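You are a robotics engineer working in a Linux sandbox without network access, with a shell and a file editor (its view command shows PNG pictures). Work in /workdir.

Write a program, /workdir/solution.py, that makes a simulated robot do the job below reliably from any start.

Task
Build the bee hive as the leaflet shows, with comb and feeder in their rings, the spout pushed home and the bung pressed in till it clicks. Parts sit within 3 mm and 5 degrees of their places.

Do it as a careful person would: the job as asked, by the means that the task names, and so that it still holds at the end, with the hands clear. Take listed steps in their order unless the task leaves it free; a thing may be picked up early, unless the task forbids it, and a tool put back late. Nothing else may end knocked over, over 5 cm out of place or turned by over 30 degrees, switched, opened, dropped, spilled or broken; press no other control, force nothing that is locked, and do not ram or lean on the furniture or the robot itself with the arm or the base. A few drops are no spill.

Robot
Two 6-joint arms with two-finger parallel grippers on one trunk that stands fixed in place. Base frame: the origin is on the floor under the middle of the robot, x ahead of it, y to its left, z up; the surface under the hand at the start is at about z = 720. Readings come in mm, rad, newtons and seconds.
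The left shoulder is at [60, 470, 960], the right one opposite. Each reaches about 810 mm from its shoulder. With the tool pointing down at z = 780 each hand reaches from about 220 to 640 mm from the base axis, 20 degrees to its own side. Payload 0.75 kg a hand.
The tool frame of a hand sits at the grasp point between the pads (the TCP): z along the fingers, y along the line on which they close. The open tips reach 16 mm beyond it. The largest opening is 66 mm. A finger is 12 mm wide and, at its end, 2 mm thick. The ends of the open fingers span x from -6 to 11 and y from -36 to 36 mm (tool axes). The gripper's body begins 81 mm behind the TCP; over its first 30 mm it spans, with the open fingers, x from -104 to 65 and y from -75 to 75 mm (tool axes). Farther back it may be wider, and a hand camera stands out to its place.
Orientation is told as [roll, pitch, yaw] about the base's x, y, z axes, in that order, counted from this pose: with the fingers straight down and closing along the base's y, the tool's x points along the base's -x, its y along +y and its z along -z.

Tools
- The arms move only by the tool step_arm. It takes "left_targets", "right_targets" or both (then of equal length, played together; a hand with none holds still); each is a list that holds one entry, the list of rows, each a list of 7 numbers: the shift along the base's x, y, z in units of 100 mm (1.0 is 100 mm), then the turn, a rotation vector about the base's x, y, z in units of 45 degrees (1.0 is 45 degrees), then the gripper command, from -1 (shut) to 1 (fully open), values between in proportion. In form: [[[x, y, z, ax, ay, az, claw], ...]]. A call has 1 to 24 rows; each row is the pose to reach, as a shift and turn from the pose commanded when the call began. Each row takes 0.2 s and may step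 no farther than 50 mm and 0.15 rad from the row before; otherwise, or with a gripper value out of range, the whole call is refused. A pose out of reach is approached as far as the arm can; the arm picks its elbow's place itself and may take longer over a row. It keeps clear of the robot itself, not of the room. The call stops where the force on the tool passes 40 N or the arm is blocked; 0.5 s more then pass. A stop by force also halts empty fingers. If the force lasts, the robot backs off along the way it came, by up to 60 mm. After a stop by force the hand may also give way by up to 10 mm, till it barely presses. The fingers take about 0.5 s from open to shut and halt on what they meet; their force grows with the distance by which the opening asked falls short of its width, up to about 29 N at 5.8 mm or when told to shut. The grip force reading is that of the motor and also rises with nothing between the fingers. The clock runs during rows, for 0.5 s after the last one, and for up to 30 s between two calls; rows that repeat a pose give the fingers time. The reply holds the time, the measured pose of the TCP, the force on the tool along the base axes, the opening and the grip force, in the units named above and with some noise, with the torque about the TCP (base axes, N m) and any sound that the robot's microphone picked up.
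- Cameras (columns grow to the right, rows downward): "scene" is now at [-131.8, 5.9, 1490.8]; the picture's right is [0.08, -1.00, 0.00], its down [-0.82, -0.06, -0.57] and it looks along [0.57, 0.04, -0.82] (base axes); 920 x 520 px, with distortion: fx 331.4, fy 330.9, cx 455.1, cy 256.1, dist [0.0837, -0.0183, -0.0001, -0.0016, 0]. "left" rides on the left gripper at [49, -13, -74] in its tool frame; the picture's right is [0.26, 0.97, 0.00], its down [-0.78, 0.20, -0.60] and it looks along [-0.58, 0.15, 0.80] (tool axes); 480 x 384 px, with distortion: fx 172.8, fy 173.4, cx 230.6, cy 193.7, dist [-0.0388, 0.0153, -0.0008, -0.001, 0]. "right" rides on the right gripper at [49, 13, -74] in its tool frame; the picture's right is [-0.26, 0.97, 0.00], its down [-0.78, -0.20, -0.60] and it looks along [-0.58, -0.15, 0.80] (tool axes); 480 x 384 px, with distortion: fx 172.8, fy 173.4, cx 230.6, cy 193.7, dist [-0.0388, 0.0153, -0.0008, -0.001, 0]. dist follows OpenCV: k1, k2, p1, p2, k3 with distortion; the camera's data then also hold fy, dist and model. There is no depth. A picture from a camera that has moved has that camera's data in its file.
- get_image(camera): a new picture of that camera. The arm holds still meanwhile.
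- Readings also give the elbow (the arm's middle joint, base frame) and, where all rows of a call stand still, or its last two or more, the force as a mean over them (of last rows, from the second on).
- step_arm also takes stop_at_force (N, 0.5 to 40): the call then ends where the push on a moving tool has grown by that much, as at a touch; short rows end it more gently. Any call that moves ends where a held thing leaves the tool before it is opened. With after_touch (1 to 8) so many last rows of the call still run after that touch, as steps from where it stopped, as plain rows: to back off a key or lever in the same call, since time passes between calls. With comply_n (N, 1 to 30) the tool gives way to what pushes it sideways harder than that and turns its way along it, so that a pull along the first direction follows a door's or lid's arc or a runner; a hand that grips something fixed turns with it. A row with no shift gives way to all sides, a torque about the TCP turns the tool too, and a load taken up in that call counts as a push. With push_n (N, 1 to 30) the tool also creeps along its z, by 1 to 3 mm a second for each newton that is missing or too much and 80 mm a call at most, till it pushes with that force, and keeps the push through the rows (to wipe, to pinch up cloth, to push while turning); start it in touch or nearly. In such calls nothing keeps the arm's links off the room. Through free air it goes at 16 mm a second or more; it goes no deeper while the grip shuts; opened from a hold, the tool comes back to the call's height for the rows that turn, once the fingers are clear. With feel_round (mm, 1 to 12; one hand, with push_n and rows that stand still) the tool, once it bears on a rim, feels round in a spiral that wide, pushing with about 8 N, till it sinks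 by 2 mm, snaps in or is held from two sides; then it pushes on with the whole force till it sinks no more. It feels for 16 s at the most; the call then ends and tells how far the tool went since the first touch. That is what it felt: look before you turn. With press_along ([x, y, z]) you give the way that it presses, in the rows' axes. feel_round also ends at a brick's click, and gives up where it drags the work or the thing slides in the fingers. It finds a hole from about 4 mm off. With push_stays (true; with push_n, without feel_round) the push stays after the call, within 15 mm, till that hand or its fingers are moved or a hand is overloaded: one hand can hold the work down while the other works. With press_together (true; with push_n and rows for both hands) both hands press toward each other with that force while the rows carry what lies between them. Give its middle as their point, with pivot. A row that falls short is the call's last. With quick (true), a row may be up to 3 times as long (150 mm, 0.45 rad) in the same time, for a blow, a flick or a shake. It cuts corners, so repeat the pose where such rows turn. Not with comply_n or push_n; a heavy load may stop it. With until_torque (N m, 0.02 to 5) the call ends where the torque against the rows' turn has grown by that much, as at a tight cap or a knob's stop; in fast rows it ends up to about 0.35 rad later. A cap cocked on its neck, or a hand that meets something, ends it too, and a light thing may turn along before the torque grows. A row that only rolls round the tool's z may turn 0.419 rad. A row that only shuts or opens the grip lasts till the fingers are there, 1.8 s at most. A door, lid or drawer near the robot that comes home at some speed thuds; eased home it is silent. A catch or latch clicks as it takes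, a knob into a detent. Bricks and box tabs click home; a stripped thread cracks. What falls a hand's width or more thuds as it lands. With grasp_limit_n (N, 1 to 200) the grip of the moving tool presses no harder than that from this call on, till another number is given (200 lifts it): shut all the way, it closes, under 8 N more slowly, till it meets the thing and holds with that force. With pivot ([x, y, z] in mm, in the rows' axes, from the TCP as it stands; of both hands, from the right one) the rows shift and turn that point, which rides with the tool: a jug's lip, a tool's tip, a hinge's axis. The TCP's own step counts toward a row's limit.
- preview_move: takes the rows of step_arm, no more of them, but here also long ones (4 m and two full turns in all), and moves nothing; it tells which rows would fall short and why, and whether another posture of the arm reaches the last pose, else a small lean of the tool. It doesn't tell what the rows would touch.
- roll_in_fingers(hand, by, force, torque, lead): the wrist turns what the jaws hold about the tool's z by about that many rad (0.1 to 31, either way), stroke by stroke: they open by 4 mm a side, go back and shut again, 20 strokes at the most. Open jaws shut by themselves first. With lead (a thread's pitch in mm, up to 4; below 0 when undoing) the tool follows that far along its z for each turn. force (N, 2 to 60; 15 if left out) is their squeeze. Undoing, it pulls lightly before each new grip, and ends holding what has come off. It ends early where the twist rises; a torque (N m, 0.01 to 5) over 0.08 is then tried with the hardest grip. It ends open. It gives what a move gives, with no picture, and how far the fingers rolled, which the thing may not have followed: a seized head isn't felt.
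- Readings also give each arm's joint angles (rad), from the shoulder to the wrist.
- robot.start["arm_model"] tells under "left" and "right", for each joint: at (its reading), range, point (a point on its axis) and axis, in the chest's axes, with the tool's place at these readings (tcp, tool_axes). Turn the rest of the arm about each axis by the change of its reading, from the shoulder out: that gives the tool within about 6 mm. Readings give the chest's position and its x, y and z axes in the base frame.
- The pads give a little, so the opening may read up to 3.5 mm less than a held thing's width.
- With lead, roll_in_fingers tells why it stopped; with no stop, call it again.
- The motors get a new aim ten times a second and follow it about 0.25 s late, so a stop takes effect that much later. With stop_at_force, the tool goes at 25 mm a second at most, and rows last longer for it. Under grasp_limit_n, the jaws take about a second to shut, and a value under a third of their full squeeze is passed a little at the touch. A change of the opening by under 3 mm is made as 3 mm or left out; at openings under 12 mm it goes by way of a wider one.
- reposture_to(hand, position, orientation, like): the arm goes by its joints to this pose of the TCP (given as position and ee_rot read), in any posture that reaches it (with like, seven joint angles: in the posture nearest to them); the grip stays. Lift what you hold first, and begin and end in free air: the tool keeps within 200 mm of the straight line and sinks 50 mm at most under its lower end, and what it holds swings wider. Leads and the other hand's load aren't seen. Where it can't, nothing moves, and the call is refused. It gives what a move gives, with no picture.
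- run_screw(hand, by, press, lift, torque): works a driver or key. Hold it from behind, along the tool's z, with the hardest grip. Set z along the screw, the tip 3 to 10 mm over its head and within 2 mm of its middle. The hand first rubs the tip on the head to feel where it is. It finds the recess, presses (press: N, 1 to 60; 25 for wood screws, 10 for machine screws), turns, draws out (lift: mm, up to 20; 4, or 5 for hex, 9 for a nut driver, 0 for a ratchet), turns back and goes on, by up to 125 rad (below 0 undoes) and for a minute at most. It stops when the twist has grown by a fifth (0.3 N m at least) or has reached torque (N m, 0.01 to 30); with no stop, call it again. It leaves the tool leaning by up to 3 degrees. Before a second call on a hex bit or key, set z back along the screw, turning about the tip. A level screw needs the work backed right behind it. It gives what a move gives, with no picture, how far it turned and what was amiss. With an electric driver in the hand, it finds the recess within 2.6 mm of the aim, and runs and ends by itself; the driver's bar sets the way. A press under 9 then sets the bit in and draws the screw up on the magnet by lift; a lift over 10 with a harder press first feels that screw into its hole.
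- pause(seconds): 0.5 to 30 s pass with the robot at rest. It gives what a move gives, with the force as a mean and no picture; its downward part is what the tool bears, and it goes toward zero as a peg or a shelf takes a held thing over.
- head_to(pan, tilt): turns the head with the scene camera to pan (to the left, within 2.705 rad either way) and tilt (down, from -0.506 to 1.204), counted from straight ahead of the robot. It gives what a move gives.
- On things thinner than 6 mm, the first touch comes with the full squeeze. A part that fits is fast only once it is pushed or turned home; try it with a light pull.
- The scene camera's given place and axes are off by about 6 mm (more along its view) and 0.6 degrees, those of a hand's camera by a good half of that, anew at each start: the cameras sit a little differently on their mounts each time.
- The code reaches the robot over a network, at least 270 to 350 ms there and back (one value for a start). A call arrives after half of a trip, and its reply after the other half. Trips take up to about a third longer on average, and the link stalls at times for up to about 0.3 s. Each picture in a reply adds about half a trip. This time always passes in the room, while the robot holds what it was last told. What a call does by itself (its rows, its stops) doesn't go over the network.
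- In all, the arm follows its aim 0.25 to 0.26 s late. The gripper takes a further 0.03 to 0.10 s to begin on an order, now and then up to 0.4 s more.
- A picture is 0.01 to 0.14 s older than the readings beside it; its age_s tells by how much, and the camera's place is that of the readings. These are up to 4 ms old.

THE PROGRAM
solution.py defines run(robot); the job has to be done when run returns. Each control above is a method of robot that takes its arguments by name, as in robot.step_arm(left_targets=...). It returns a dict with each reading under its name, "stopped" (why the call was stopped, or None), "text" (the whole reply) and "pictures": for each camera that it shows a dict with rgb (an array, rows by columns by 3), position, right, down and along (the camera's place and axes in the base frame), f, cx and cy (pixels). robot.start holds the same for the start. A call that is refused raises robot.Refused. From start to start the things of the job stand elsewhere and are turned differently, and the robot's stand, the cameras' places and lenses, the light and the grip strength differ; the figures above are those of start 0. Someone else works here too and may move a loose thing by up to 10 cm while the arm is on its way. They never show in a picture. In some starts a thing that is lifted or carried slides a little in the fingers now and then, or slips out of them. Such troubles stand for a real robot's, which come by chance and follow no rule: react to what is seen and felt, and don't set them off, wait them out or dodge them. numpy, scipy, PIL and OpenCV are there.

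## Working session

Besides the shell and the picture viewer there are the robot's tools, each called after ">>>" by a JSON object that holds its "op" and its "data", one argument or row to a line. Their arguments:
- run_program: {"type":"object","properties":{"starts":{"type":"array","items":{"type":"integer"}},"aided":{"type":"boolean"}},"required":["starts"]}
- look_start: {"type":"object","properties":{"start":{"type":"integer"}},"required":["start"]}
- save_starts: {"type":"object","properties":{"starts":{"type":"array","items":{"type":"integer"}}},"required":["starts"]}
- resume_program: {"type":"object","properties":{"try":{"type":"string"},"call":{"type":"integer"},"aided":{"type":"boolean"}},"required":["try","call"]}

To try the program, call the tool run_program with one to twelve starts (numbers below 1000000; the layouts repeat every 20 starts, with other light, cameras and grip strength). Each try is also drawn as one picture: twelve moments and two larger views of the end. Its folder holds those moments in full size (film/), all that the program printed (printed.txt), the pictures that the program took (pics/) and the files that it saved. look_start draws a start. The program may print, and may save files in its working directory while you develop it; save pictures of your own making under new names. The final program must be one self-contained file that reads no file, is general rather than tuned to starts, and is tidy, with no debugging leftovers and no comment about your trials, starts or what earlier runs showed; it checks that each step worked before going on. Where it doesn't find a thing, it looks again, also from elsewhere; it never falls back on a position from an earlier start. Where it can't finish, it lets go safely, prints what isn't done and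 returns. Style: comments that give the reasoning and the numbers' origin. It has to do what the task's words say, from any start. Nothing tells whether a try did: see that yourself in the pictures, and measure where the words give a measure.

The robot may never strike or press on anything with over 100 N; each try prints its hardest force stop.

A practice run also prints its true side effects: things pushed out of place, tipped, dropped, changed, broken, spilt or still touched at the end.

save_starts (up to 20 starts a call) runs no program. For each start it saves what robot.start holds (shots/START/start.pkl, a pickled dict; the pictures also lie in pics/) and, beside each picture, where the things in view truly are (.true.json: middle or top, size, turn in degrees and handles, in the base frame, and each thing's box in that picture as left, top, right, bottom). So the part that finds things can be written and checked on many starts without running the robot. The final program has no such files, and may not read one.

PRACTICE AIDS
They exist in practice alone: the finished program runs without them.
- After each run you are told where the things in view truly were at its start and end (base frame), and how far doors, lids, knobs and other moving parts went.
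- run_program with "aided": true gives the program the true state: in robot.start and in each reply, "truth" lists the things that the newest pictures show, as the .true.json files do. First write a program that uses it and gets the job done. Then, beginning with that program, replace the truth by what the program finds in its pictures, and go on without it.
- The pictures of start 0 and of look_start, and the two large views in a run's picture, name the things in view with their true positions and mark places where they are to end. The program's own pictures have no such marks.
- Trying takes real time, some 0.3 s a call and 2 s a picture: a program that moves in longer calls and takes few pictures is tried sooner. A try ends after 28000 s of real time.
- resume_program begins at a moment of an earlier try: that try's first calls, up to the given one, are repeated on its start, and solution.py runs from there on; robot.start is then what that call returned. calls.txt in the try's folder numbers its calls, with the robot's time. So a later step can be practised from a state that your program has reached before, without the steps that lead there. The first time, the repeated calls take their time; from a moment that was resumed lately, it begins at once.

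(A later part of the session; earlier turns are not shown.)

```bash
cd /workdir/dev; cat > k52.py <<'EOF'
from lib import *
R=Run(sys.argv[1]); a,b=int(sys.argv[2]),int(sys.argv[3]); side=sys.argv[4]
for e in R.log:
    if e['kind']=='call' and a<=e['n']<=b:
        r=e.get('reply',{}); kw=e['kw']; rows=kw.get(side+'_targets')
        print(e['n'],e.get('name'),rows and (len(rows[0]),np.round(np.array(rows[0][-1])*[100,100,100,45,45,45,1],1)),r.get(side+'_position'),r.get(side+'_wrist_force'),r.get(side+'_opening'),r.get('stopped'))
EOF
python3 k52.py 040_start333 181 192 right | cut -c1-220; python3 k52.py 040_start333 198 208 right | cut -c1-220; cat wrap.py | head -80
```

```text
181 None None None None None None
182 None (11, array([150.9,  -8.6, -50.6, -10.4,  45.1,  14.7,   1. ])) None None None None
183 None None None None None None
184 None (5, array([ -8.8,   0.4, -30.3,  -0.5,   0.6,   1. ,   1. ])) None None None None
185 None (5, array([-0.7,  9.5,  3.3,  0.6, -0.4, -0.5,  1. ])) None None None None
186 None (7, array([ -1.9,  -3.8, -31.7,  -0.6,   0.2,   0.3,   1. ])) None None None None
187 None (6, array([10.2, -6.2, 11.3,  1.1, -0.7, -0.2,  1. ])) None None None None
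188 None (3, array([ 0.,  0.,  0.,  0.,  0.,  0., -1.])) None None None None
189 None None None None None None
190 None (3, array([0. , 0. , 0. , 0. , 0. , 0. , 0.8])) None None None None
191 None (6, array([ 1.2,  0.9, 48.3,  0.5, -0.5, -0.2,  0.8])) None None None None
192 None (17, array([ -58.6, -398.4,  249.5,   -1.5,    1.9,  -29.9,    0.8])) None None None None
198 None None None None None None
199 None (5, array([ -7.4,  -8.2, -27.6,  -0.4,   0.5,  -0. ,   1. ])) None None None None
200 None (3, array([ 2.4,  3.4,  4.3,  0.7, -0.5, -0. ,  1. ])) None None None None
201 None (3, array([ 0.6,  1.1, -0.9,  0.3, -0.3, -0.4,  1. ])) None None None None
202 None (5, array([-4.7,  7.3,  0.5, -0.3,  0.1,  0.2,  1. ])) None None None None
203 None (7, array([-10.6,  -7.2, -29.9,  -0.4,   0.5,   0.5,   1. ])) None None None None
204 None (7, array([12.8, -8.8, 13.6,  1.1, -1.2, -0.5,  1. ])) None None None None
205 None (3, array([ 0.,  0.,  0.,  0.,  0.,  0., -1.])) None None None None
206 None (4, array([-4.7,  2.9, -0.1,  0. ,  0.1,  0.2, -1. ])) None None None None
207 None (3, array([ 0.,  0.,  0.,  0.,  0.,  0., -1.])) None None None None
208 None (3, array([0. , 0. , 0. , 0. , 0. , 0. , 0.7])) None None None None


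# ======== development wrapper
import sys, pickle, time, traceback, base64, zlib
np.set_printoptions(precision=2, suppress=True, linewidth=200)
LOG = []; NOTE = []; CALLS = [CALL0]
def note(*a):
    NOTE.append('[%d] ' % CALLS[0] + ' '.join(('%.2f' % x) if isinstance(x, float) else str(x) for x in a))
class Tap:
    def __init__(s, r): s.r = r; s.start = r.start; s.Refused = r.Refused
    def __getattr__(s, k):
        f = getattr(s.r, k)
        def g(**kw):
            rep = f(**kw); CALLS[0] += 1
            LOG.append(dict(kind='call', n=CALLS[0], f=k, kw=kw, rep={a: b for a, b in rep.items() if a != 'pictures'}))
            if k == 'get_image': LOG[-1]['pic'] = {a: b for a, b in rep['pictures'][kw['camera']].items() if a != 'rgb'}
            for l in rep['text'].split('\n'):
                if any(w in l.lower() for w in ('sound', 'click', 'thud', 'heard', 'microph')): note('SOUND', l[:200])
            if rep.get('stopped'): note('STOPPED', rep['stopped'])
            return rep
        return g
def _spy(cls, name, after):
    f = getattr(cls, name)
    def g(self, *a, **k):
        r = f(self, *a, **k); after(self, r, *a, **k); return r
    setattr(cls, name, g)
_last = {}
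_spy(Sight, 'fit', lambda s, r, *a: r[3] >= _last.get('met', 0) and _last.update(met=r[3], T=r[0], share=s.edges(r[0])[1], score=s.match(r[0], 0)[0]))
_upd = World.update
def upd(self, measure, R, gate=np.inf):
    r, H = measure(); _last['chi'] = float(r @ np.linalg.solve(H @ self.P @ H.T + R, r)); _last['r'] = r
    return _upd(self, measure, R, gate)
World.update = upd
_trk = World.track
def trk(self, pic, name, *a):
    _last.clear(); LOG.append(dict(kind='track', n=CALLS[0], name=name, cam=pic.camera, world=pickle.dumps(self.__dict__)))
    ok = _trk(self, pic, name, *a); r = _last.get('r', np.zeros(6)); LOG[-1].update(ok=ok, T=_last.get('T'))
    note('  track', pic.camera, name, 'ok' if ok else 'FAIL', 'met %.2f sc %.2f sh %.2f chi %.0f' % (_last['met'], _last['score'], _last['share'], _last.get('chi', -1)), 'r', np.round(r[:3], 1), np.round(r[3:] / DEG, 1))
    return ok
World.track = trk
_spy(World, 'search', lambda s, r, pic, name, *a, **k: note('  search', pic.camera, name, [(round(float(x), 2), F[:3, 3].round().tolist(), round(F[2, 2])) for x, F in r[:2]]))
_spy(Rig, 'settle', lambda s, r, side, T, *a, **k: note('  settle', side, r, (s.world.pose(side)[:3, 3] - T[:3, 3]).round(1)))
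_spy(Rig, 'grip', lambda s, r, side, *a, **k: note('grip', side, a, s.world.opening[side], s.reply[side + '_gripper_force']))
_spy(Rig, 'press', lambda s, r, side, T, f, *a, **k: note('  press', side, f, (s.world.pose(side) - T)[:3, 3].round(1), s.reply.get(side + '_mean force')))
_spy(Job, 'plan', lambda s, r, name, *a, **k: r and 'here' not in k and note('plan', name, r.side, float(r.cost), 'G', r.grasp[:3, 3].round(), 'z', r.grasp[:3, 2], 'goal', r.goal[:3, 3].round()))
_spy(Job, 'plan_drag', lambda s, r, *a: note('drag', r[0], 'z', r[1][:3, 2], 'to', r[2][-1][:3, 3].round(), heading(r[2][0][:3, 0]), heading(r[2][-1][:3, 0])))
_spy(Job, 'to_go', lambda s, r, name: (NOTE[-1].endswith(str(r.round(1))) or note('  to_go', name, r.round(1))))
_miss = miss
def miss(name, T, goal):
    r = _miss(name, T, goal); note('  miss', name, r[0].round(1), float(r[1])); return r
_drv = Rig.drive
def drv(self, side, path, *a, **k):
    e = dict(kind='drive', n=CALLS[0], side=side, q0=self.world.q[side].copy(), aim0=self.aim[side].copy(), trim=self.trim[side].copy(), path=path - self.world.error(side), held=self.held(side), free=(a[0] if a else k.get('free', True)))
    try: return _drv(self, side, path, *a, **k)
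    finally: e.update(q1=self.world.q[side].copy(), aim1=self.aim[side].copy()); LOG.append(e)
Rig.drive = drv
_cmd = Rig.command
def cmd(self, side, commands, *a, **k):
    e = dict(kind='cmd', n=CALLS[0], side=side, q0=self.world.q[side].copy(), aim=self.aim[side].copy(), trim=self.trim[side].copy(), commands=np.array(commands), held=self.held(side))
    try: return _cmd(self, side, commands, *a, **k)
    finally: e['q1'] = self.world.q[side].copy(); LOG.append(e)
Rig.command = cmd
_sb = Setback.__init__
def sb(self, *a): note('SETBACK', *a); Exception.__init__(self, *a)
Setback.__init__ = sb
def _guard(f):
    def g(*a, **k):
        try: return f(*a, **k)
        except Setback: raise
        except Exception: note('CRASH', traceback.format_exc()[-1200:]); raise
    return g
for _n in ('free_hands', 'overview', 'survey', 'clear_site', 'lay_floor', 'place'): setattr(Job, _n, functools.wraps(getattr(Job, _n))(_guard(getattr(Job, _n))))
_steps = Job.steps
def steps(self):
    out = []
    for i, (nm, f) in enumerate(_steps(self)):
        def g(f=f, i=i):
            if i > LAST: raise KeyboardInterrupt
            LOG.append(dict(kind='state', n=CALLS[0], step=i, state=pickle.dumps({k: (v.__dict__ if k == 'world' else v) for k, v in self.__dict__.items() if k not in ('robot', 'reply')})))
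            note('=== step', i, getattr(f, '__name__', None) or f.args, 't=%.0f cpu=%.0f' % (self.reply['t'], time.process_time())); return f()
```

```bash
cd /workdir/dev; sed -i "s/e.get('reply',{})/e['rep']/; s/e.get('name')/e['f']/" k52.py; python3 k52.py 040_start333 184 192 right | cut -c1-200; python3 k52.py 040_start333 200 208 right | cut -c1-200; sed -n 80,120p wrap.py; cat > k53.py <<'EOF'
from lib import *
# forces at the first squeeze of push_spout in all recent runs
for d in sorted(glob.glob('/workdir/runs/0[34]*')):
    if not os.path.exists(d+'/log.pkl') or d.split('/')[-1]<'037': continue
    log=pickle.load(open(d+'/log.pkl','rb')); step=None; prev=None; out=[]
    for e in log:
        if e['kind']=='state': step=e['step']
        if e['kind']=='call' and e['f']=='step_arm':
            if step==5 and 'grasp_limit_n' in e['kw']:
                side='left' if 'left_targets' in e['kw'] else 'right'; r=e['rep']
                if e['kw'][side+'_targets'][0][-1][-1]==-1 and r[side+'_opening']>40: out.append((side[0],r[side+'_opening'],round(norm(np.array(prev[side+'_wrist_force']))),round(norm(np.array(r[side+'_wrist_force'])))))
            prev=e['rep']
    print(d.split('/')[-1],out)
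EOF
python3 k53.py
```

```text
184 step_arm (5, array([ -8.8,   0.4, -30.3,  -0.5,   0.6,   1. ,   1. ])) [326.9, -85.1, 804.7] [1.8, 0.1, 1.2] 66.0 None
185 step_arm (5, array([-0.7,  9.5,  3.3,  0.6, -0.4, -0.5,  1. ])) [325.0, -81.1, 803.5] [-2.1, -4.9, 1.1] 66.0 None
186 step_arm (7, array([ -1.9,  -3.8, -31.7,  -0.6,   0.2,   0.3,   1. ])) [325.4, -79.1, 776.2] [0.6, 0.4, 4.5] 66.0 None
187 step_arm (6, array([10.2, -6.2, 11.3,  1.1, -0.7, -0.2,  1. ])) [328.4, -85.0, 775.0] [2.6, 4.3, -2.4] 66.0 None
188 step_arm (3, array([ 0.,  0.,  0.,  0.,  0.,  0., -1.])) [329.1, -86.5, 776.4] [-1.8, -1.7, -0.3] 53.1 stopped in row 1 (right hand): the force on the tool passed its limit at 40 N (the readings a
189 pause None [329.3, -86.4, 776.5] [-0.3, -0.7, 0.2] 45.5 None
190 step_arm (3, array([0. , 0. , 0. , 0. , 0. , 0. , 0.8])) [328.2, -87.5, 776.8] [-2.4, -2.5, 0.7] 59.4 None
191 step_arm (6, array([ 1.2,  0.9, 48.3,  0.5, -0.5, -0.2,  0.8])) [328.0, -89.3, 815.2] [-0.2, -0.5, -1.8] 59.4 None
192 step_arm (17, array([ -58.6, -398.4,  249.5,   -1.5,    1.9,  -29.9,    0.8])) [275.4, -476.1, 1081.1] [1.5, 0.9, 1.3] 59.4 None
200 step_arm (3, array([ 2.4,  3.4,  4.3,  0.7, -0.5, -0. ,  1. ])) [336.9, -80.8, 800.0] [-2.7, -3.3, 0.6] 66.0 None
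201 step_arm (3, array([ 0.6,  1.1, -0.9,  0.3, -0.3, -0.4,  1. ])) [338.3, -78.7, 799.9] [-3.3, -4.7, 0.5] 66.0 None
202 step_arm (5, array([-4.7,  7.3,  0.5, -0.3,  0.1,  0.2,  1. ])) [337.7, -73.7, 800.3] [-3.0, -4.4, 0.4] 66.0 None
203 step_arm (7, array([-10.6,  -7.2, -29.9,  -0.4,   0.5,   0.5,   1. ])) [330.9, -76.9, 774.9] [0.8, 0.4, 1.0] 66.0 None
204 step_arm (7, array([12.8, -8.8, 13.6,  1.1, -1.2, -0.5,  1. ])) [333.7, -86.2, 775.2] [3.8, 5.2, -2.2] 66.0 None
205 step_arm (3, array([ 0.,  0.,  0.,  0.,  0.,  0., -1.])) [334.0, -86.8, 776.5] [-0.9, -0.4, -4.1] 45.2 None
206 step_arm (4, array([-4.7,  2.9, -0.1,  0. ,  0.1,  0.2, -1. ])) [333.8, -86.3, 775.6] [2.6, 1.8, -3.1] 45.2 None
207 step_arm (3, array([ 0.,  0.,  0.,  0.,  0.,  0., -1.])) [333.3, -86.3, 775.8] [1.3, 1.7, -3.3] 45.2 None
208 step_arm (3, array([0. , 0. , 0. , 0. , 0. , 0. , 0.7])) [332.9, -86.8, 776.5] [2.0, 0.9, -1.7] 57.4 None
            note('=== step', i, getattr(f, '__name__', None) or f.args, 't=%.0f cpu=%.0f' % (self.reply['t'], time.process_time())); return f()
        if i >= FIRST: out.append((nm, g))
    return out
Job.steps = steps
if STATE:
    def init(self, robot):
        d = pickle.loads(zlib.decompress(base64.b64decode(STATE))); w = World(); w.__dict__ = d.pop('world'); self.__dict__.update(d); self.world = w; self.robot = robot; self.reply = robot.start
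    Job.__init__ = init; Job.begin = lambda s: None
    _ov = Job.overview
    Job.overview = lambda s: _ov(s) if CALLS[0] > CALL0 else None
_run = run
def run(robot):
    t0 = time.time()
    try: _run(Tap(robot))
    except KeyboardInterrupt: pass
    except Exception: note(traceback.format_exc()[-1500:] if not isinstance(sys.exc_info()[1], Setback) else 'END ' + str(sys.exc_info()[1]))
    open('notes.txt', 'w').write('\n'.join(NOTE) + '\n'); pickle.dump(LOG, open('log.pkl', 'wb'))
    print('real %.0f s, cpu %.0f s, calls %d' % (time.time() - t0, time.process_time(), CALLS[0]), '|', NOTE[-1][-300:])
037_start208 [('r', 45.1, 7, 4), ('r', 45.1, 7, 7)]
037_start266 [('r', 45.4, 6, 3), ('r', 45.4, 7, 8)]
037_start274 [('l', 45.6, 5, 5), ('l', 45.4, 10, 9)]
037_start300 [('l', 45.1, 5, 4), ('l', 45.1, 9, 8)]
037_start301 [('r', 44.5, 6, 2), ('r', 44.5, 7, 8)]
037_start302 [('r', 44.5, 8, 5), ('r', 44.5, 8, 8)]
037_start303 [('r', 45.1, 8, 4), ('r', 45.1, 8, 7)]
037_start304 [('r', 44.5, 6, 6), ('r', 44.5, 6, 5)]
037_start305 [('l', 45.4, 4, 4), ('l', 45.4, 7, 7)]
037_start307 [('r', 45.2, 6, 6), ('r', 45.2, 8, 9)]
037_start309 [('l', 45.1, 6, 5), ('l', 45.1, 9, 9)]
038_start306 [('r', 45.2, 7, 5), ('r', 45.2, 5, 4)]
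038_start308 [('r', 45.1, 7, 4), ('r', 45.1, 4, 5)]
038_start310 [('r', 44.6, 7, 5), ('r', 44.6, 8, 8)]
038_start311 [('r', 45.2, 8, 4), ('r', 45.2, 7, 7)]
038_start312 []
038_start313 [('r', 44.5, 6, 3), ('r', 44.5, 5, 5)]
038_start314 [('l', 45.4, 6, 4), ('l', 45.1, 11, 9), ('l', 45.1, 5, 6), ('l', 45.1, 6, 7)]
038_start315 [('r', 45.1, 6, 5), ('r', 45.1, 7, 7)]
038_start316 [('l', 44.6, 4, 5), ('l', 44.5, 6, 5)]
038_start317 [('r', 44.6, 6, 4), ('r', 44.6, 7, 5)]
038_start318 [('r', 44.7, 5, 4), ('r', 44.7, 6, 4)]
038_start319 [('r', 45.2, 7, 5), ('r', 45.2, 3, 4)]
039_start312 []
039_start320 [('l', 45.4, 5, 4), ('l', 45.4, 9, 8)]
039_start321 [('r', 45.2, 7, 5), ('r', 45.2, 7, 6)]
039_start322 [('r', 45.0, 9, 6), ('r', 45.0, 7, 6)]
039_start323 [('l', 45.2, 5, 5), ('l', 45.2, 8, 9)]
039_start324 [('r', 45.2, 6, 5), ('r', 45.2, 7, 7)]
039_start325 [('l', 45.2, 4, 4), ('l', 45.2, 8, 7)]
039_start326 [('r', 45.3, 6, 4), ('r', 45.2, 8, 8)]
039_start327 [('r', 45.1, 6, 5), ('r', 45.1, 6, 6)]
039_start328 [('r', 44.7, 5, 5), ('r', 44.7, 4, 4)]
039_start329 [('r', 44.5, 8, 4), ('r', 44.5, 7, 7)]
039_start336 [('l', 45.2, 4, 5), ('l', 45.2, 8, 7)]
040_start312 [('r', 44.5, 4, 5), ('r', 44.5, 4, 5)]
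040_start330 [('r', 44.4, 7, 7), ('r', 44.4, 6, 6)]
040_start331 [('r', 45.2, 7, 6), ('r', 45.2, 9, 8)]
040_start332 [('r', 44.5, 6, 5), ('r', 44.5, 6, 7)]
040_start333 [('r', 53.1, 6, 2), ('r', 45.2, 7, 4), ('r', 45.2, 4, 4)]
040_start334 [('l', 45.0, 6, 5), ('l', 45.0, 8, 7)]
040_start335 [('r', 44.6, 6, 4), ('r', 44.6, 6, 6)]
040_start337 [('r', 44.8, 3, 3), ('r', 44.8, 7, 7)]
040_start338 [('r', 44.3, 3, 4), ('r', 44.3, 5, 5)]
040_start339 [('r', 45.2, 4, 4), ('r', 45.2, 6, 5)]
040_start340 [('l', 45.4, 5, 5), ('l', 45.2, 8, 7)]
040_start341 [('r', 45.2, 8, 5), ('r', 45.2, 6, 6)]
```

```bash
cd /workdir/dev; cat > k54.py <<'EOF'
from lib import *
R=Run(sys.argv[1]); a,b=int(sys.argv[2]),int(sys.argv[3]); last={}
for e in R.log:
    if e['kind']=='call' and a<=e['n']<=b and e['f']=='get_image':
        tr=e['rep'].get('truth'); 
        if not tr: continue
        things=tr['things'] if isinstance(tr,dict) and 'things' in tr else tr
        if isinstance(things,dict): things=[t for v in things.values() for t in (v['things'] if isinstance(v,dict) else v)]
        for t in things:
            if any(k in t['name'] for k in sys.argv[4:]):
                v=(np.round(t['centre']).tolist(),round(t['yaw']),np.round(t['size']).tolist())
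                if last.get(t['name'])!=v: print(e['n'],t['name'],*v); last[t['name']]=v
EOF
python3 k54.py 040_start337 190 360 floor blue green | head -50; python3 k52.py 040_start337 200 208 left | cut -c1-200
```

```text
190 hive floor [402.0, -79.0, 738.0] -148 [125.0, 155.0, 37.0]
190 blue brood frame [409.0, -92.0, 781.0] -148 [125.0, 125.0, 71.0]
190 green riser frame [494.0, 92.0, 756.0] -103 [125.0, 125.0, 56.0]
202 green riser frame [494.0, 92.0, 757.0] -102 [125.0, 125.0, 56.0]
209 hive floor [367.0, -135.0, 738.0] -136 [125.0, 155.0, 37.0]
209 blue brood frame [377.0, -147.0, 781.0] -136 [125.0, 125.0, 71.0]
209 green riser frame [465.0, -33.0, 752.0] -144 [125.0, 125.0, 56.0]
259 hive floor [368.0, -135.0, 738.0] -136 [125.0, 155.0, 37.0]
259 blue brood frame [380.0, -145.0, 809.0] -136 [125.0, 125.0, 71.0]
267 blue brood frame [378.0, -136.0, 792.0] -138 [125.0, 125.0, 71.0]
267 green riser frame [465.0, -33.0, 752.0] -143 [125.0, 125.0, 56.0]
317 blue brood frame [381.0, -132.0, 820.0] -137 [125.0, 125.0, 71.0]
325 hive floor [367.0, -135.0, 738.0] -136 [125.0, 155.0, 37.0]
325 blue brood frame [393.0, -128.0, 784.0] -137 [125.0, 125.0, 71.0]
325 green riser frame [478.0, -28.0, 752.0] -135 [125.0, 125.0, 56.0]
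200 step_arm (5, array([-1.2,  0.2, 29.8, -0.2,  0. , -0.2, -1. ])) [510.9, 146.8, 790.0] [2.2, -2.0, -3.1] 17.5 None
201 step_arm None [511.0, 146.7, 791.1] [1.1, -1.4, -3.9] 17.5 None
202 get_image None None None None None
203 step_arm (16, array([ -61.7, -207.5,   68.5,    1.1,    1.1,  -46. ,   -1. ])) [449.5, -61.8, 866.1] [-2.9, 3.5, -0.6] 0.0 stopped in row 16 (left hand): the held thing left the tool; the commande
204 pause None [449.6, -61.8, 866.3] [-1.7, 1.9, -1.0] 0.0 None
205 step_arm (3, array([ 0. ,  0. ,  0. ,  0. ,  0. ,  0. , -0.1])) [449.7, -62.3, 866.6] [-0.8, 0.4, 0.5] 31.2 None
206 step_arm (6, array([-0.5,  1.8, 44.6, -0.1, -0.3,  0.1, -0.1])) [447.9, -60.2, 894.2] [0.0, 0.4, -1.7] 31.2 None
207 step_arm (21, array([-177.9,  537.4,  146. ,   16.6,   29. ,   57.2,   -0.1])) [277.4, 470.1, 1072.4] [2.2, -0.1, 1.5] 31.2 None
208 step_arm None [276.9, 469.9, 1072.2] [1.4, -0.3, 1.2] 31.2 None
```

```bash
cd /workdir/dev; python3 k52.py 040_start337 193 203 left | cut -c1-200; python3 - <<'EOF'
from lib import *
R=Run('040_start337')
for e in R.log:
    if e['kind']=='call' and e['n']==203:
        print(np.round(np.array(e['kw']['left_targets'][0])*[100,100,100,45,45,45,1],0)); print(e['rep']['text'][:900])
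print(R.pics[202][1])
im=cv2.imread(R.pics[202][1]); cv2.imwrite('v.png',cv2.resize(im,None,fx=2,fy=2))
EOF
```

```text
193 step_arm (18, array([ 210.1, -325.4, -269.1,   -2.9,  -30.9,  -12.4,    0.2])) [481.3, 152.2, 807.8] [-2.4, 3.5, 1.3] 38.0 None
194 get_image None None None None None
195 step_arm (5, array([ 18.3,   2.4, -26.2,  -0.3,  -0.3,   0.5,   0.2])) [495.2, 151.3, 779.4] [-2.6, 1.8, 1.7] 38.0 None
196 step_arm (5, array([ 12.1,  -3. , -19.9,   0.2,  -0.1,  -0.4,   0.2])) [508.4, 148.9, 759.2] [-3.1, 1.8, 2.1] 38.0 None
197 step_arm (3, array([ 1.9, -3.4, 13.5, -1.2, -0.6,  0.1,  0.2])) [506.9, 148.1, 759.2] [-1.1, 0.6, -2.9] 38.0 None
198 step_arm (3, array([ 0.4,  0.1, -1. ,  0.3, -0.2, -0.4,  0.2])) [508.1, 147.8, 760.0] [-0.7, 1.4, -2.0] 38.0 None
199 step_arm (3, array([ 0.,  0.,  0.,  0.,  0.,  0., -1.])) [508.3, 147.8, 760.3] [-1.3, 0.7, -0.3] 17.5 None
200 step_arm (5, array([-1.2,  0.2, 29.8, -0.2,  0. , -0.2, -1. ])) [510.9, 146.8, 790.0] [2.2, -2.0, -3.1] 17.5 None
201 step_arm None [511.0, 146.7, 791.1] [1.1, -1.4, -3.9] 17.5 None
202 get_image None None None None None
203 step_arm (16, array([ -61.7, -207.5,   68.5,    1.1,    1.1,  -46. ,   -1. ])) [449.5, -61.8, 866.1] [-2.9, 3.5, -0.6] 0.0 stopped in row 16 (left hand): the held thing left the tool; the commande
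[[   6.   -5.   10.   -1.   -1.    0.   -1.]
 [   5.   -4.   37.   -1.   -1.    0.   -1.]
 [   3.   -3.   64.   -1.   -1.    0.   -1.]
 [   2.   -2.   91.   -1.   -1.    0.   -1.]
 [  -2.  -25.   74.    0.    1.   -4.   -1.]
 [  -3.  -46.   75.    1.    1.   -8.   -1.]
 [  -6.  -67.   75.    1.    1.  -12.   -1.]
 [ -10.  -88.   75.    1.    2.  -17.   -1.]
 [ -15. -109.   75.    2.    2.  -21.   -1.]
 [ -21. -130.   75.    2.    2.  -26.   -1.]
 [ -29. -150.   76.    2.    2.  -31.   -1.]
 [ -38. -171.   76.    1.    1.  -36.   -1.]
 [ -48. -191.   77.    1.    1.  -41.   -1.]
 [ -60. -210.   77.    1.    0.  -46.   -1.]
 [ -62. -207.   68.    1.    1.  -46.   -1.]
 [ -62. -207.   68.    1.    1.  -46.   -1.]]
t: 454.3
left_position: [449.5, -61.8, 866.1]
left_ee_rot: [-0.021, -0.494, -0.996]
left_wrist_force: [-2.9, 3.5, -0.6]
left_ft_torque: [-0.02, 0.02, -0.04]
left_opening: 0.0
left_gripper_force: 24.4
left_joint angles: [0.922, 0.894, 0.0, 0.876, 0.072, 0.883, -0.113]
left_elbow: [224.0, 254.0, 1101.0]
right_position: [476.5, -175.7, 918.6]
right_ee_rot: [0.405, -0.721, 1.757]
right_wrist_force: [2.5, 1.5, 0.2]
right_ft_torque: [-0.03, 0.05, -0.01]
right_opening: 65.7
right_gripper_force: 0.1
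right_joint angles: [0.353, 0.808, 0.0, 0.991, 0.731, 1.696, -1.6]
right_elbow: [301.9, -381.0, 1124.0]
left joints allow a turn about the tool's z of: [2.967, -3.142]
chest position: [0.0, 0.1, 960.1]
chest axes: [[1.0, 0.0, 0.0], [0.0, 1.0, 0.0], [0.0, 0.0, 1.0]]
head pan, tilt: [0.002, 0.798]
stopped in row 16 (left hand): the held thing left the tool; the commanded pose is now the measured one
/workdir/runs/040_start337/pics/236_right.png
```

View /workdir/dev/v.png

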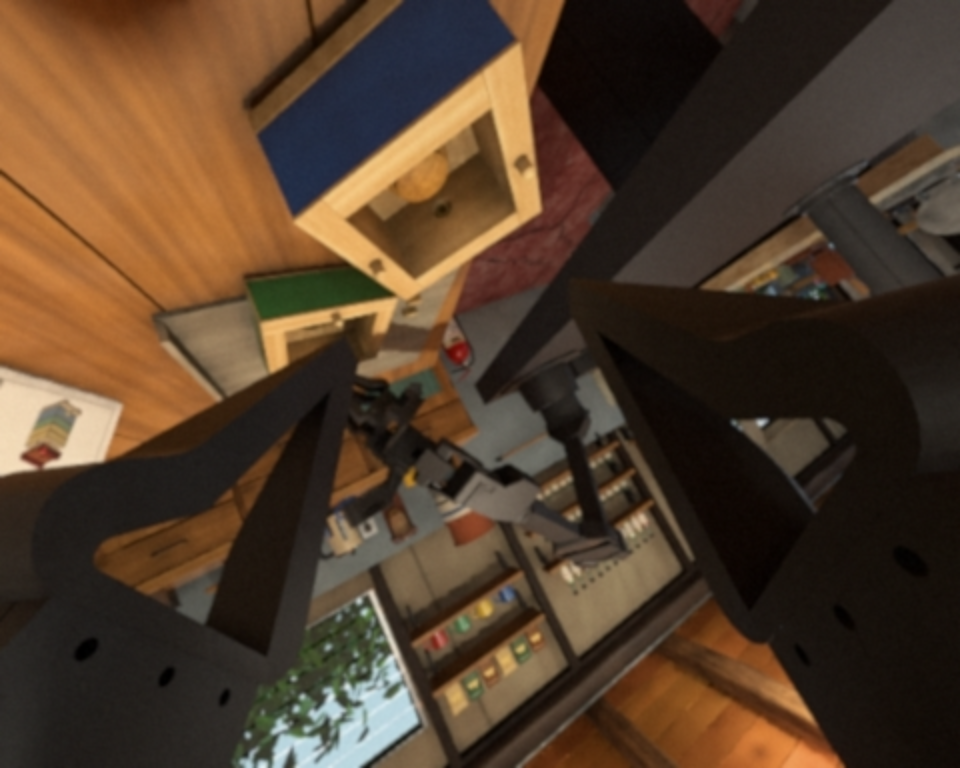

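```bash
cd /workdir/dev; cat > k55.py <<'EOF'
from lib import *
# how far did the part rise in the first lift, by the truth in the watcher's picture?
def things_of(rep):
    tr=rep.get('truth')
    if not tr: return []
    t=tr['things'] if isinstance(tr,dict) and 'things' in tr else tr
    if isinstance(t,dict): t=[x for v in t.values() for x in (v['things'] if isinstance(v,dict) else v)]
    return t
INV={v:k for k,v in NAMES.items()}; INV['second yellow frame']=INV['first yellow frame']
rows=[]
for d in sorted(glob.glob('/workdir/runs/0[234]*')):
    if not os.path.exists(d+'/log.pkl') or d.split('/')[-1]<'026': continue
    try: log=pickle.load(open(d+'/log.pkl','rb'))
    except Exception: continue
    seen=[]; held=None; reps={}
    for e in log:
        if e['kind']=='call':
            if 'left_position' in e['rep']: last=e['rep']
            reps[e['n']]=last if 'last' in dir() else None
            if e['f']=='get_image':
                if held:
                    name,side,p0,before=held; p=np.array(last[side+'_position'])
                    if 15<p[2]-p0[2]<45 and norm((p-p0)[:2])<15:
                        now=[t for t in things_of(e['rep']) if t['name']==INV[name] and norm(np.array(t['centre'][:2])-p0[:2])<80]
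                        old=[t for t in before if t['name']==INV[name] and norm(np.array(t['centre'][:2])-p0[:2])<80]
                        if now and old: rows.append((d.split('/')[-1],e['n'],name,round(p[2]-p0[2],1),round(now[0]['centre'][2]-old[0]['centre'][2],1)))
                    held=None
                seen=things_of(e['rep'])
        if e['kind']=='drive' and e['held'] and e['held']!='floor' and 'grasp_limit_n' in [x for x in log if x['kind']=='call' and x['n']==e['n']][0]['kw']:
            held=(e['held'],e['side'],np.array(reps[e['n']][e['side']+'_position']),seen)
print(len(rows)); d=np.array([r[3]-r[4] for r in rows]); print(np.percentile(d,[5,25,50,75,90,95,99]))
for r in rows:
    if r[3]-r[4]>9: print(r)
EOF
python3 k55.py
```

```text
862
[-1.1  -0.6  -0.2   0.2   0.4   0.6   1.14]
('037_start303', 188, 'green frame', np.float64(29.0), 10.0)
('037_start307', 260, 'second yellow frame', np.float64(44.5), 11.0)
('040_start337', 202, 'green frame', np.float64(30.8), 1.0)
```

```bash
cd /workdir/dev; cat > t.py <<'EOF'
from ed import *
sub('g_job.py','''        world.pinch(name, side, G)
        self.lift(side, 25)
''','''        world.pinch(name, side, G)
        self.lift(side, 25)
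        # A part that has slid down the pads would hang below the room kept for it.
        pad = apply(inv(world.local[name]), PAD[:3, 3])
        world.follow(self.picture(side), [name], name, (1, 4, 10))
        if norm(apply(world.local[name], pad) - PAD[:3, 3]) > 0.6 * ROOM:
            raise Setback(f'the {name} has slid in the fingers')
''')
EOF
python3 t.py; cat > k56.py <<'EOF'
from lib import *
from k55h import things_of
# after a setback: does the scene picture re-find the hive?
for d in sorted(glob.glob('/workdir/runs/0[34]*')):
    run=d.split('/')[-1]
    if run<'038' or not os.path.exists(d+'/log.pkl'): continue
    R=Run(run); steps=[e for e in R.log if e['kind']=='state']
    for a,e in zip(steps,steps[1:]):
        if a['step']!=e['step'] or e['step']<4: continue
        k=[id(x) for x in steps if x['step']==e['step']].index(id(e))
        if k>2: continue
        j=job_at(run,e['step'],k); w=j.world; p=R.pic(e['n'])
        tr=true_poses(things_of(R.pics[e['n']][0]['rep'])); top=[n for n in ['floor']+j.built if not SHAPES[n].round]
        F0=w.pose('floor'); sc=[round(w.score(p,n,2),2) for n in top]
        res=None
        for s in (1,5,15,30):
            if j.see_hive(p,(s,)): res=s; break
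        F1=w.pose('floor'); t=tr.get('floor')
        print(run,e['n'],e['step'],sc,'slide',res,'moved',(F1-F0)[:2,3].round(),'off before',t is not None and (F0-t)[:2,3].round(),'after',t is not None and (F1-t)[:2,3].round(),flush=True)
EOF
cat > k55h.py <<'EOF'
def things_of(rep):
    tr=rep.get('truth')
    if not tr: return []
    t=tr['things'] if isinstance(tr,dict) and 'things' in tr else tr
    if isinstance(t,dict): t=[x for v in t.values() for x in (v['things'] if isinstance(v,dict) else v)]
    return t
EOF
python3 k56.py
```

```text
038_start311 257 8 [np.float32(0.08), np.float32(0.19), np.float32(0.37), np.float32(0.53)] slide 1 moved [0. 1.] off before [0. 5.] after [0. 6.]
038_start313 118 4 [np.float32(0.29)] slide 1 moved [-0.  0.] off before [3. 4.] after [2. 4.]
038_start314 206 5 [np.float32(0.19), np.float32(0.58)] slide 1 moved [1. 0.] off before [0. 3.] after [1. 4.]
038_start316 280 10 [np.float32(0.05), np.float32(0.45), np.float32(0.52), np.float32(0.3), np.float32(0.6)] slide 1 moved [ 0. -0.] off before [-2. -0.] after [-2. -0.]
038_start318 112 4 [np.float32(0.66)] slide 1 moved [-0.  0.] off before [3. 3.] after [3. 3.]
038_start319 321 9 [np.float32(0.07), np.float32(0.38), np.float32(0.49), np.float32(0.3), np.float32(0.42)] slide 1 moved [-0.  0.] off before [-5. -0.] after [-6. -0.]
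038_start319 364 10 [np.float32(0.07), np.float32(0.38), np.float32(0.48), np.float32(0.29), np.float32(0.45)] slide 1 moved [0. 0.] off before [-6. -0.] after [-6. -0.]
039_start321 259 8 [np.float32(0.08), np.float32(0.14), np.float32(0.42), np.float32(0.57)] slide 1 moved [-0.  0.] off before [-1.  4.] after [-2.  5.]
039_start325 165 4 [np.float32(0.54)] slide 1 moved [ 1. -1.] off before [-10.  13.] after [-9. 11.]
039_start326 316 10 [np.float32(0.07), np.float32(0.31), np.float32(0.5), np.float32(0.28), np.float32(0.58)] slide 1 moved [-0.  0.] off before [ 1. -0.] after [1. 0.]
039_start336 280 10 [np.float32(0.05), np.float32(0.37), np.float32(0.49), np.float32(0.3), np.float32(0.62)] slide 1 moved [-0. -0.] off before [-1.  0.] after [-1. -0.]
040_start312 177 4 [np.float32(0.68)] slide 1 moved [-2. -1.] off before [1. 1.] after [-1.  1.]
040_start330 347 10 [np.float32(0.07), np.float32(0.23), np.float32(0.45), np.float32(0.29), np.float32(0.61)] slide 1 moved [0. 0.] off before [-0.  3.] after [0. 3.]
040_start331 115 4 [np.float32(0.69)] slide 1 moved [-0.  0.] off before [-1.  4.] after [-2.  5.]
040_start333 193 5 [np.float32(0.22), np.float32(0.57)] slide 1 moved [-1.  1.] off before [1. 1.] after [0. 3.]
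040_start333 284 8 [np.float32(0.1), np.float32(0.39), np.float32(0.56), np.float32(0.63)] slide 1 moved [-1. -0.] off before [1. 4.] after [0. 4.]
040_start333 302 8 [np.float32(0.1), np.float32(0.39), np.float32(0.57), np.float32(0.63)] slide 1 moved [-1. -0.] off before [1. 4.] after [0. 4.]
040_start333 403 11 [np.float32(0.09), np.float32(0.41), np.float32(0.56), np.float32(0.32), np.float32(0.31), np.float32(0.71)] slide 1 moved [-1. -0.] off before [0. 5.] after [-1.  4.]
040_start333 445 11 [np.float32(0.09), np.float32(0.41), np.float32(0.56), np.float32(0.32), np.float32(0.31), np.float32(0.72)] slide 1 moved [-1. -0.] off before [0. 5.] after [-1.  5.]
040_start337 209 6 [np.float32(0.19), np.float32(0.02)] slide 30 moved [  6. -71.] off before [37. 55.] after [ 43. -16.]
040_start337 267 6 [np.float32(0.22), np.float32(0.04)] slide None moved [0. 0.] off before [36. 55.] after [36. 55.]
040_start340 244 7 [np.float32(0.07), np.float32(0.16), np.float32(0.57)] slide 1 moved [-0.  0.] off before [ 3. -5.] after [ 2. -4.]
040_start340 357 10 [np.float32(0.05), np.float32(0.18), np.float32(0.44), np.float32(0.25), np.float32(0.6)] slide 1 moved [-1.  0.] off before [ 2. -3.] after [ 1. -3.]
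```

```bash
cd /workdir/dev; cat > t.py <<'EOF'
from ed import *
sub('g_job.py','''    def overview(self):
''','''    def hive(self):
        """The floor and the flat parts built on it, from the top down."""
        return [name for name in ['floor'] + self.built if not SHAPES[name].round][::-1]

    def trace_hive(self, picture):
        """Searches for the hive's top if none of its frames shows any more: a blow may have shoved it."""
        world, hive = self.world, self.hive()
        if max(world.score(picture, name, 2) for name in hive[:-1] or hive) < FOUND:
            T = world.pose(hive[0])
            for score, U in world.scan(picture, hive[0], np.eye(4), T[2, 3], [(T[:3, 3], 130)], world.parts())[:1]:
                if score > 2 * FOUND:
                    U = U @ turn(Z, 90 * round(heading((inv(U) @ T)[:3, 0]) / 90))
                    world.local['floor'] = U @ inv(T) @ world.local['floor']
                    world.slip('floor', 6)

    def overview(self):
''')
sub('g_job.py','''            world.put('scene camera', None, picture.told, spread(6, 0.6))
        new = []
''','''            world.put('scene camera', None, picture.told, spread(6, 0.6))
        if self.built:
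            self.trace_hive(picture)
        new = []
''')
sub('g_job.py','''        names = [name for name in ['floor'] + self.built if not SHAPES[name].round][::-1][:3]
        shown = [name for name in names if len(''','''        shown = [name for name in self.hive()[:3] if len(''')
EOF
python3 t.py; cat > k57.py <<'EOF'
from lib import *
from k55h import things_of
# trace_hive on real overviews: as it is, and with the estimate put off on purpose
rng=np.random.default_rng(0); low=[]
for d in sorted(glob.glob('/workdir/runs/0[34]*')):
    run=d.split('/')[-1]
    if run<'038' or not os.path.exists(d+'/log.pkl'): continue
    R=Run(run); steps=[e for e in R.log if e['kind']=='state']
    for e in steps:
        if e['step']<4: continue
        k=[id(x) for x in steps if x['step']==e['step']].index(id(e))
        if k>1: continue
        dd=pickle.loads(e['state']); j=Job.__new__(Job); w=World(); w.__dict__=dd.pop('world'); j.__dict__.update(dd); j.world=w
        p=R.pic(e['n']); h=j.hive(); s=max(w.score(p,n,2) for n in h[:-1] or h); low.append((round(float(s),2),run,e['n'],e['step']))
        F=w.pose('floor')
        if s<FOUND:
            j.trace_hive(p); t=true_poses(things_of(R.pics[e['n']][0]['rep'])).get('floor'); print('real',run,e['n'],(w.pose('floor')-t)[:2,3],heading(w.pose('floor')[:3,0])-heading(t[:3,0]))
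        elif rng.random()<0.08:
            a=rng.random()*6.28; r=rng.uniform(25,80); w.local['floor']=shift(r*np.cos(a),r*np.sin(a),0)@F@turn(Z,rng.normal()*12); t0=time.time()
            j.trace_hive(p); print('test',run,e['n'],e['step'],round(r),'->',(w.pose('floor')-F)[:2,3],round(heading((inv(F)@w.pose('floor'))[:3,0]),1),round(time.time()-t0,1),flush=True)
print(len(low),sorted(low)[:12])
EOF
python3 k57.py
```

```text
test 038_start306 197 6 70 -> [-0.46 -0.18] 0.9 0.2
test 038_start308 91 4 27 -> [ 16.72 -21.01] -15.0 0.0
test 038_start308 301 10 62 -> [-1.44  0.83] 0.5 0.4
real 038_start313 153 [2.08 3.69] 0.11475779930179897
real 038_start313 222 [1.79 4.36] 1.1557230580157238
test 038_start314 250 7 33 -> [-1.33  1.47] -0.9 0.3
test 038_start314 328 10 36 -> [ 0.22 -0.27] -1.3 0.3
real 038_start318 143 [2.52 2.92] 0.5639405871136773
real 038_start318 207 [2.51 3.28] 0.7041536916663631
test 038_start318 268 8 79 -> [-0.63  0.52] -1.3 0.4
test 038_start319 390 11 59 -> [ 0.   -0.42] -1.2 0.5
test 039_start320 128 5 53 -> [-1.84 -0.7 ] -1.2 0.2
test 039_start320 189 6 29 -> [-0.94 -0.11] -1.1 0.3
real 039_start322 102 [10.73  1.59] 0.20090198821915806
real 039_start322 164 [10.17  1.49] 0.034876080207908444
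test 039_start323 257 9 48 -> [-0.51 -0.41] -0.5 0.4
test 039_start323 281 10 29 -> [-19.37  22.01] -3.5 0.0
test 039_start324 242 8 49 -> [ 0.2  -0.81] 1.1 0.4
test 039_start328 239 8 79 -> [ 10.98 -78.04] -15.4 0.3
test 039_start329 250 8 66 -> [-0.78 -1.67] -1.4 0.4
test 039_start329 302 10 30 -> [-0.38 -0.8 ] -1.3 0.5
test 039_start336 253 9 73 -> [-0.26 -0.77] -0.1 0.4
real 040_start312 207 [-2.5   1.29] 0.37113038277163923
real 040_start312 270 [-3.7  -0.07] -0.023708487170580383
test 040_start331 216 6 46 -> [-0.6   1.39] -0.5 0.2
test 040_start333 242 7 72 -> [-1.1  -0.11] -1.5 0.3
test 040_start335 238 8 49 -> [ 0.4 -2.3] -0.1 0.4
real 040_start337 129 [5.25 0.28] -0.10843630785410596
real 040_start337 192 [4.63 0.81] 0.03273540866146618
real 040_start337 209 [36.96 55.07] -11.913101359815329
real 040_start338 137 [4.94 1.87] 0.45467616050197535
real 040_start338 220 [3.54 3.31] 0.11204407767269231
test 040_start338 306 9 56 -> [-3.5   0.29] -0.7 0.3
real 040_start339 145 [-6.32  0.25] 0.6243183445502041
real 040_start339 207 [-7.42  0.25] 0.540383117362353
287 [(0.02, '040_start337', 209, 6), (0.08, '040_start337', 129, 5), (0.1, '040_start337', 192, 6), (0.11, '039_start322', 102, 5), (0.12, '038_start318', 207, 6), (0.12, '040_start312', 207, 5), (0.13, '038_start313', 153, 5), (0.13, '038_start318', 143, 5), (0.13, '039_start322', 164, 6), (0.14, '040_start312', 270, 6), (0.15, '038_start313', 222, 6), (0.16, '040_start338', 137, 5)]
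```

```bash
cd /workdir/dev; cat > k58.py <<'EOF'
from lib import *
tiles=[]
for run,n in (('040_start337',209),('040_start337',129),('039_start322',102),('038_start318',207)):
    R=Run(run); e=[e for e in R.log if e['kind']=='state' and e['n']==n][0]
    dd=pickle.loads(e['state']); j=Job.__new__(Job); w=World(); w.__dict__=dd.pop('world'); j.__dict__.update(dd); j.world=w
    p=R.pic(n); h=j.hive(); T=w.pose(h[0])
    print(run,n,[round(float(w.score(p,x,2)),2) for x in h],T[:3,3],heading(T[:3,0]))
    for nm in h:
        T=w.pose(nm)
        for s,U in w.scan(p,nm,np.eye(4),T[2,3],[(T[:3,3],130)],w.parts())[:4]: print('   ',nm,round(float(s),2),U[:3,3],round(heading(U[:3,0])))
    Tc=w.relative('scene camera',h[0])[0]; im=overlay(p,[(w.sight(p,h[0]),Tc)],4); uv=p.pixels(apply(Tc,SHAPES[h[0]].skin)); c=uv.mean(0); tiles.append(crop(im,np.array([c-55,c+55]),4,400))
cv2.imwrite('v.png',np.hstack(tiles))
EOF
python3 k58.py
```

```text
040_start337 209 [0.02, 0.19] [414.69 -91.13 746.29] -147.88282013481543
    blue frame 0.07 [457.6  -59.63 746.29] -131
    blue frame 0.05 [491.32  -9.57 746.29] 90
    floor 0.44 [ 420.13 -160.32  719.92] 132
    floor 0.43 [ 429.76 -169.62  719.92] 135
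    floor 0.39 [489.95 -34.58 719.92] 38
    floor 0.39 [496.51 -32.51 719.92] 34
040_start337 129 [0.08, 0.39] [415.36 -90.35 745.92] -148.29461507434175
    floor 0.43 [390.58 -60.87 719.89] 121
    floor 0.39 [384.21 -64.04 719.89] 120
    floor 0.39 [384.32 -64.86 719.89] 120
    floor 0.21 [ 471.26 -100.58  719.89] -142
039_start322 102 [0.11, 0.34] [418.4  -23.26 746.01] -143.86008487955766
    floor 0.45 [388.23   4.37 719.93] 126
    floor 0.34 [410.63  14.49 719.93] -58
    floor 0.21 [450.83 -37.15 719.93] 121
    floor 0.18 [339.87   4.76 719.93] 0
038_start318 207 [0.12, 0.4] [ 361.61 -151.33  746.37] -154.37725227052238
    floor 0.34 [ 340.86 -120.68  719.99] 112
    floor 0.29 [ 333.7  -122.76  719.99] 113
    floor 0.17 [ 286.52 -118.1   719.99] 2
    floor 0.11 [ 404.94 -157.58  719.99] 24
```

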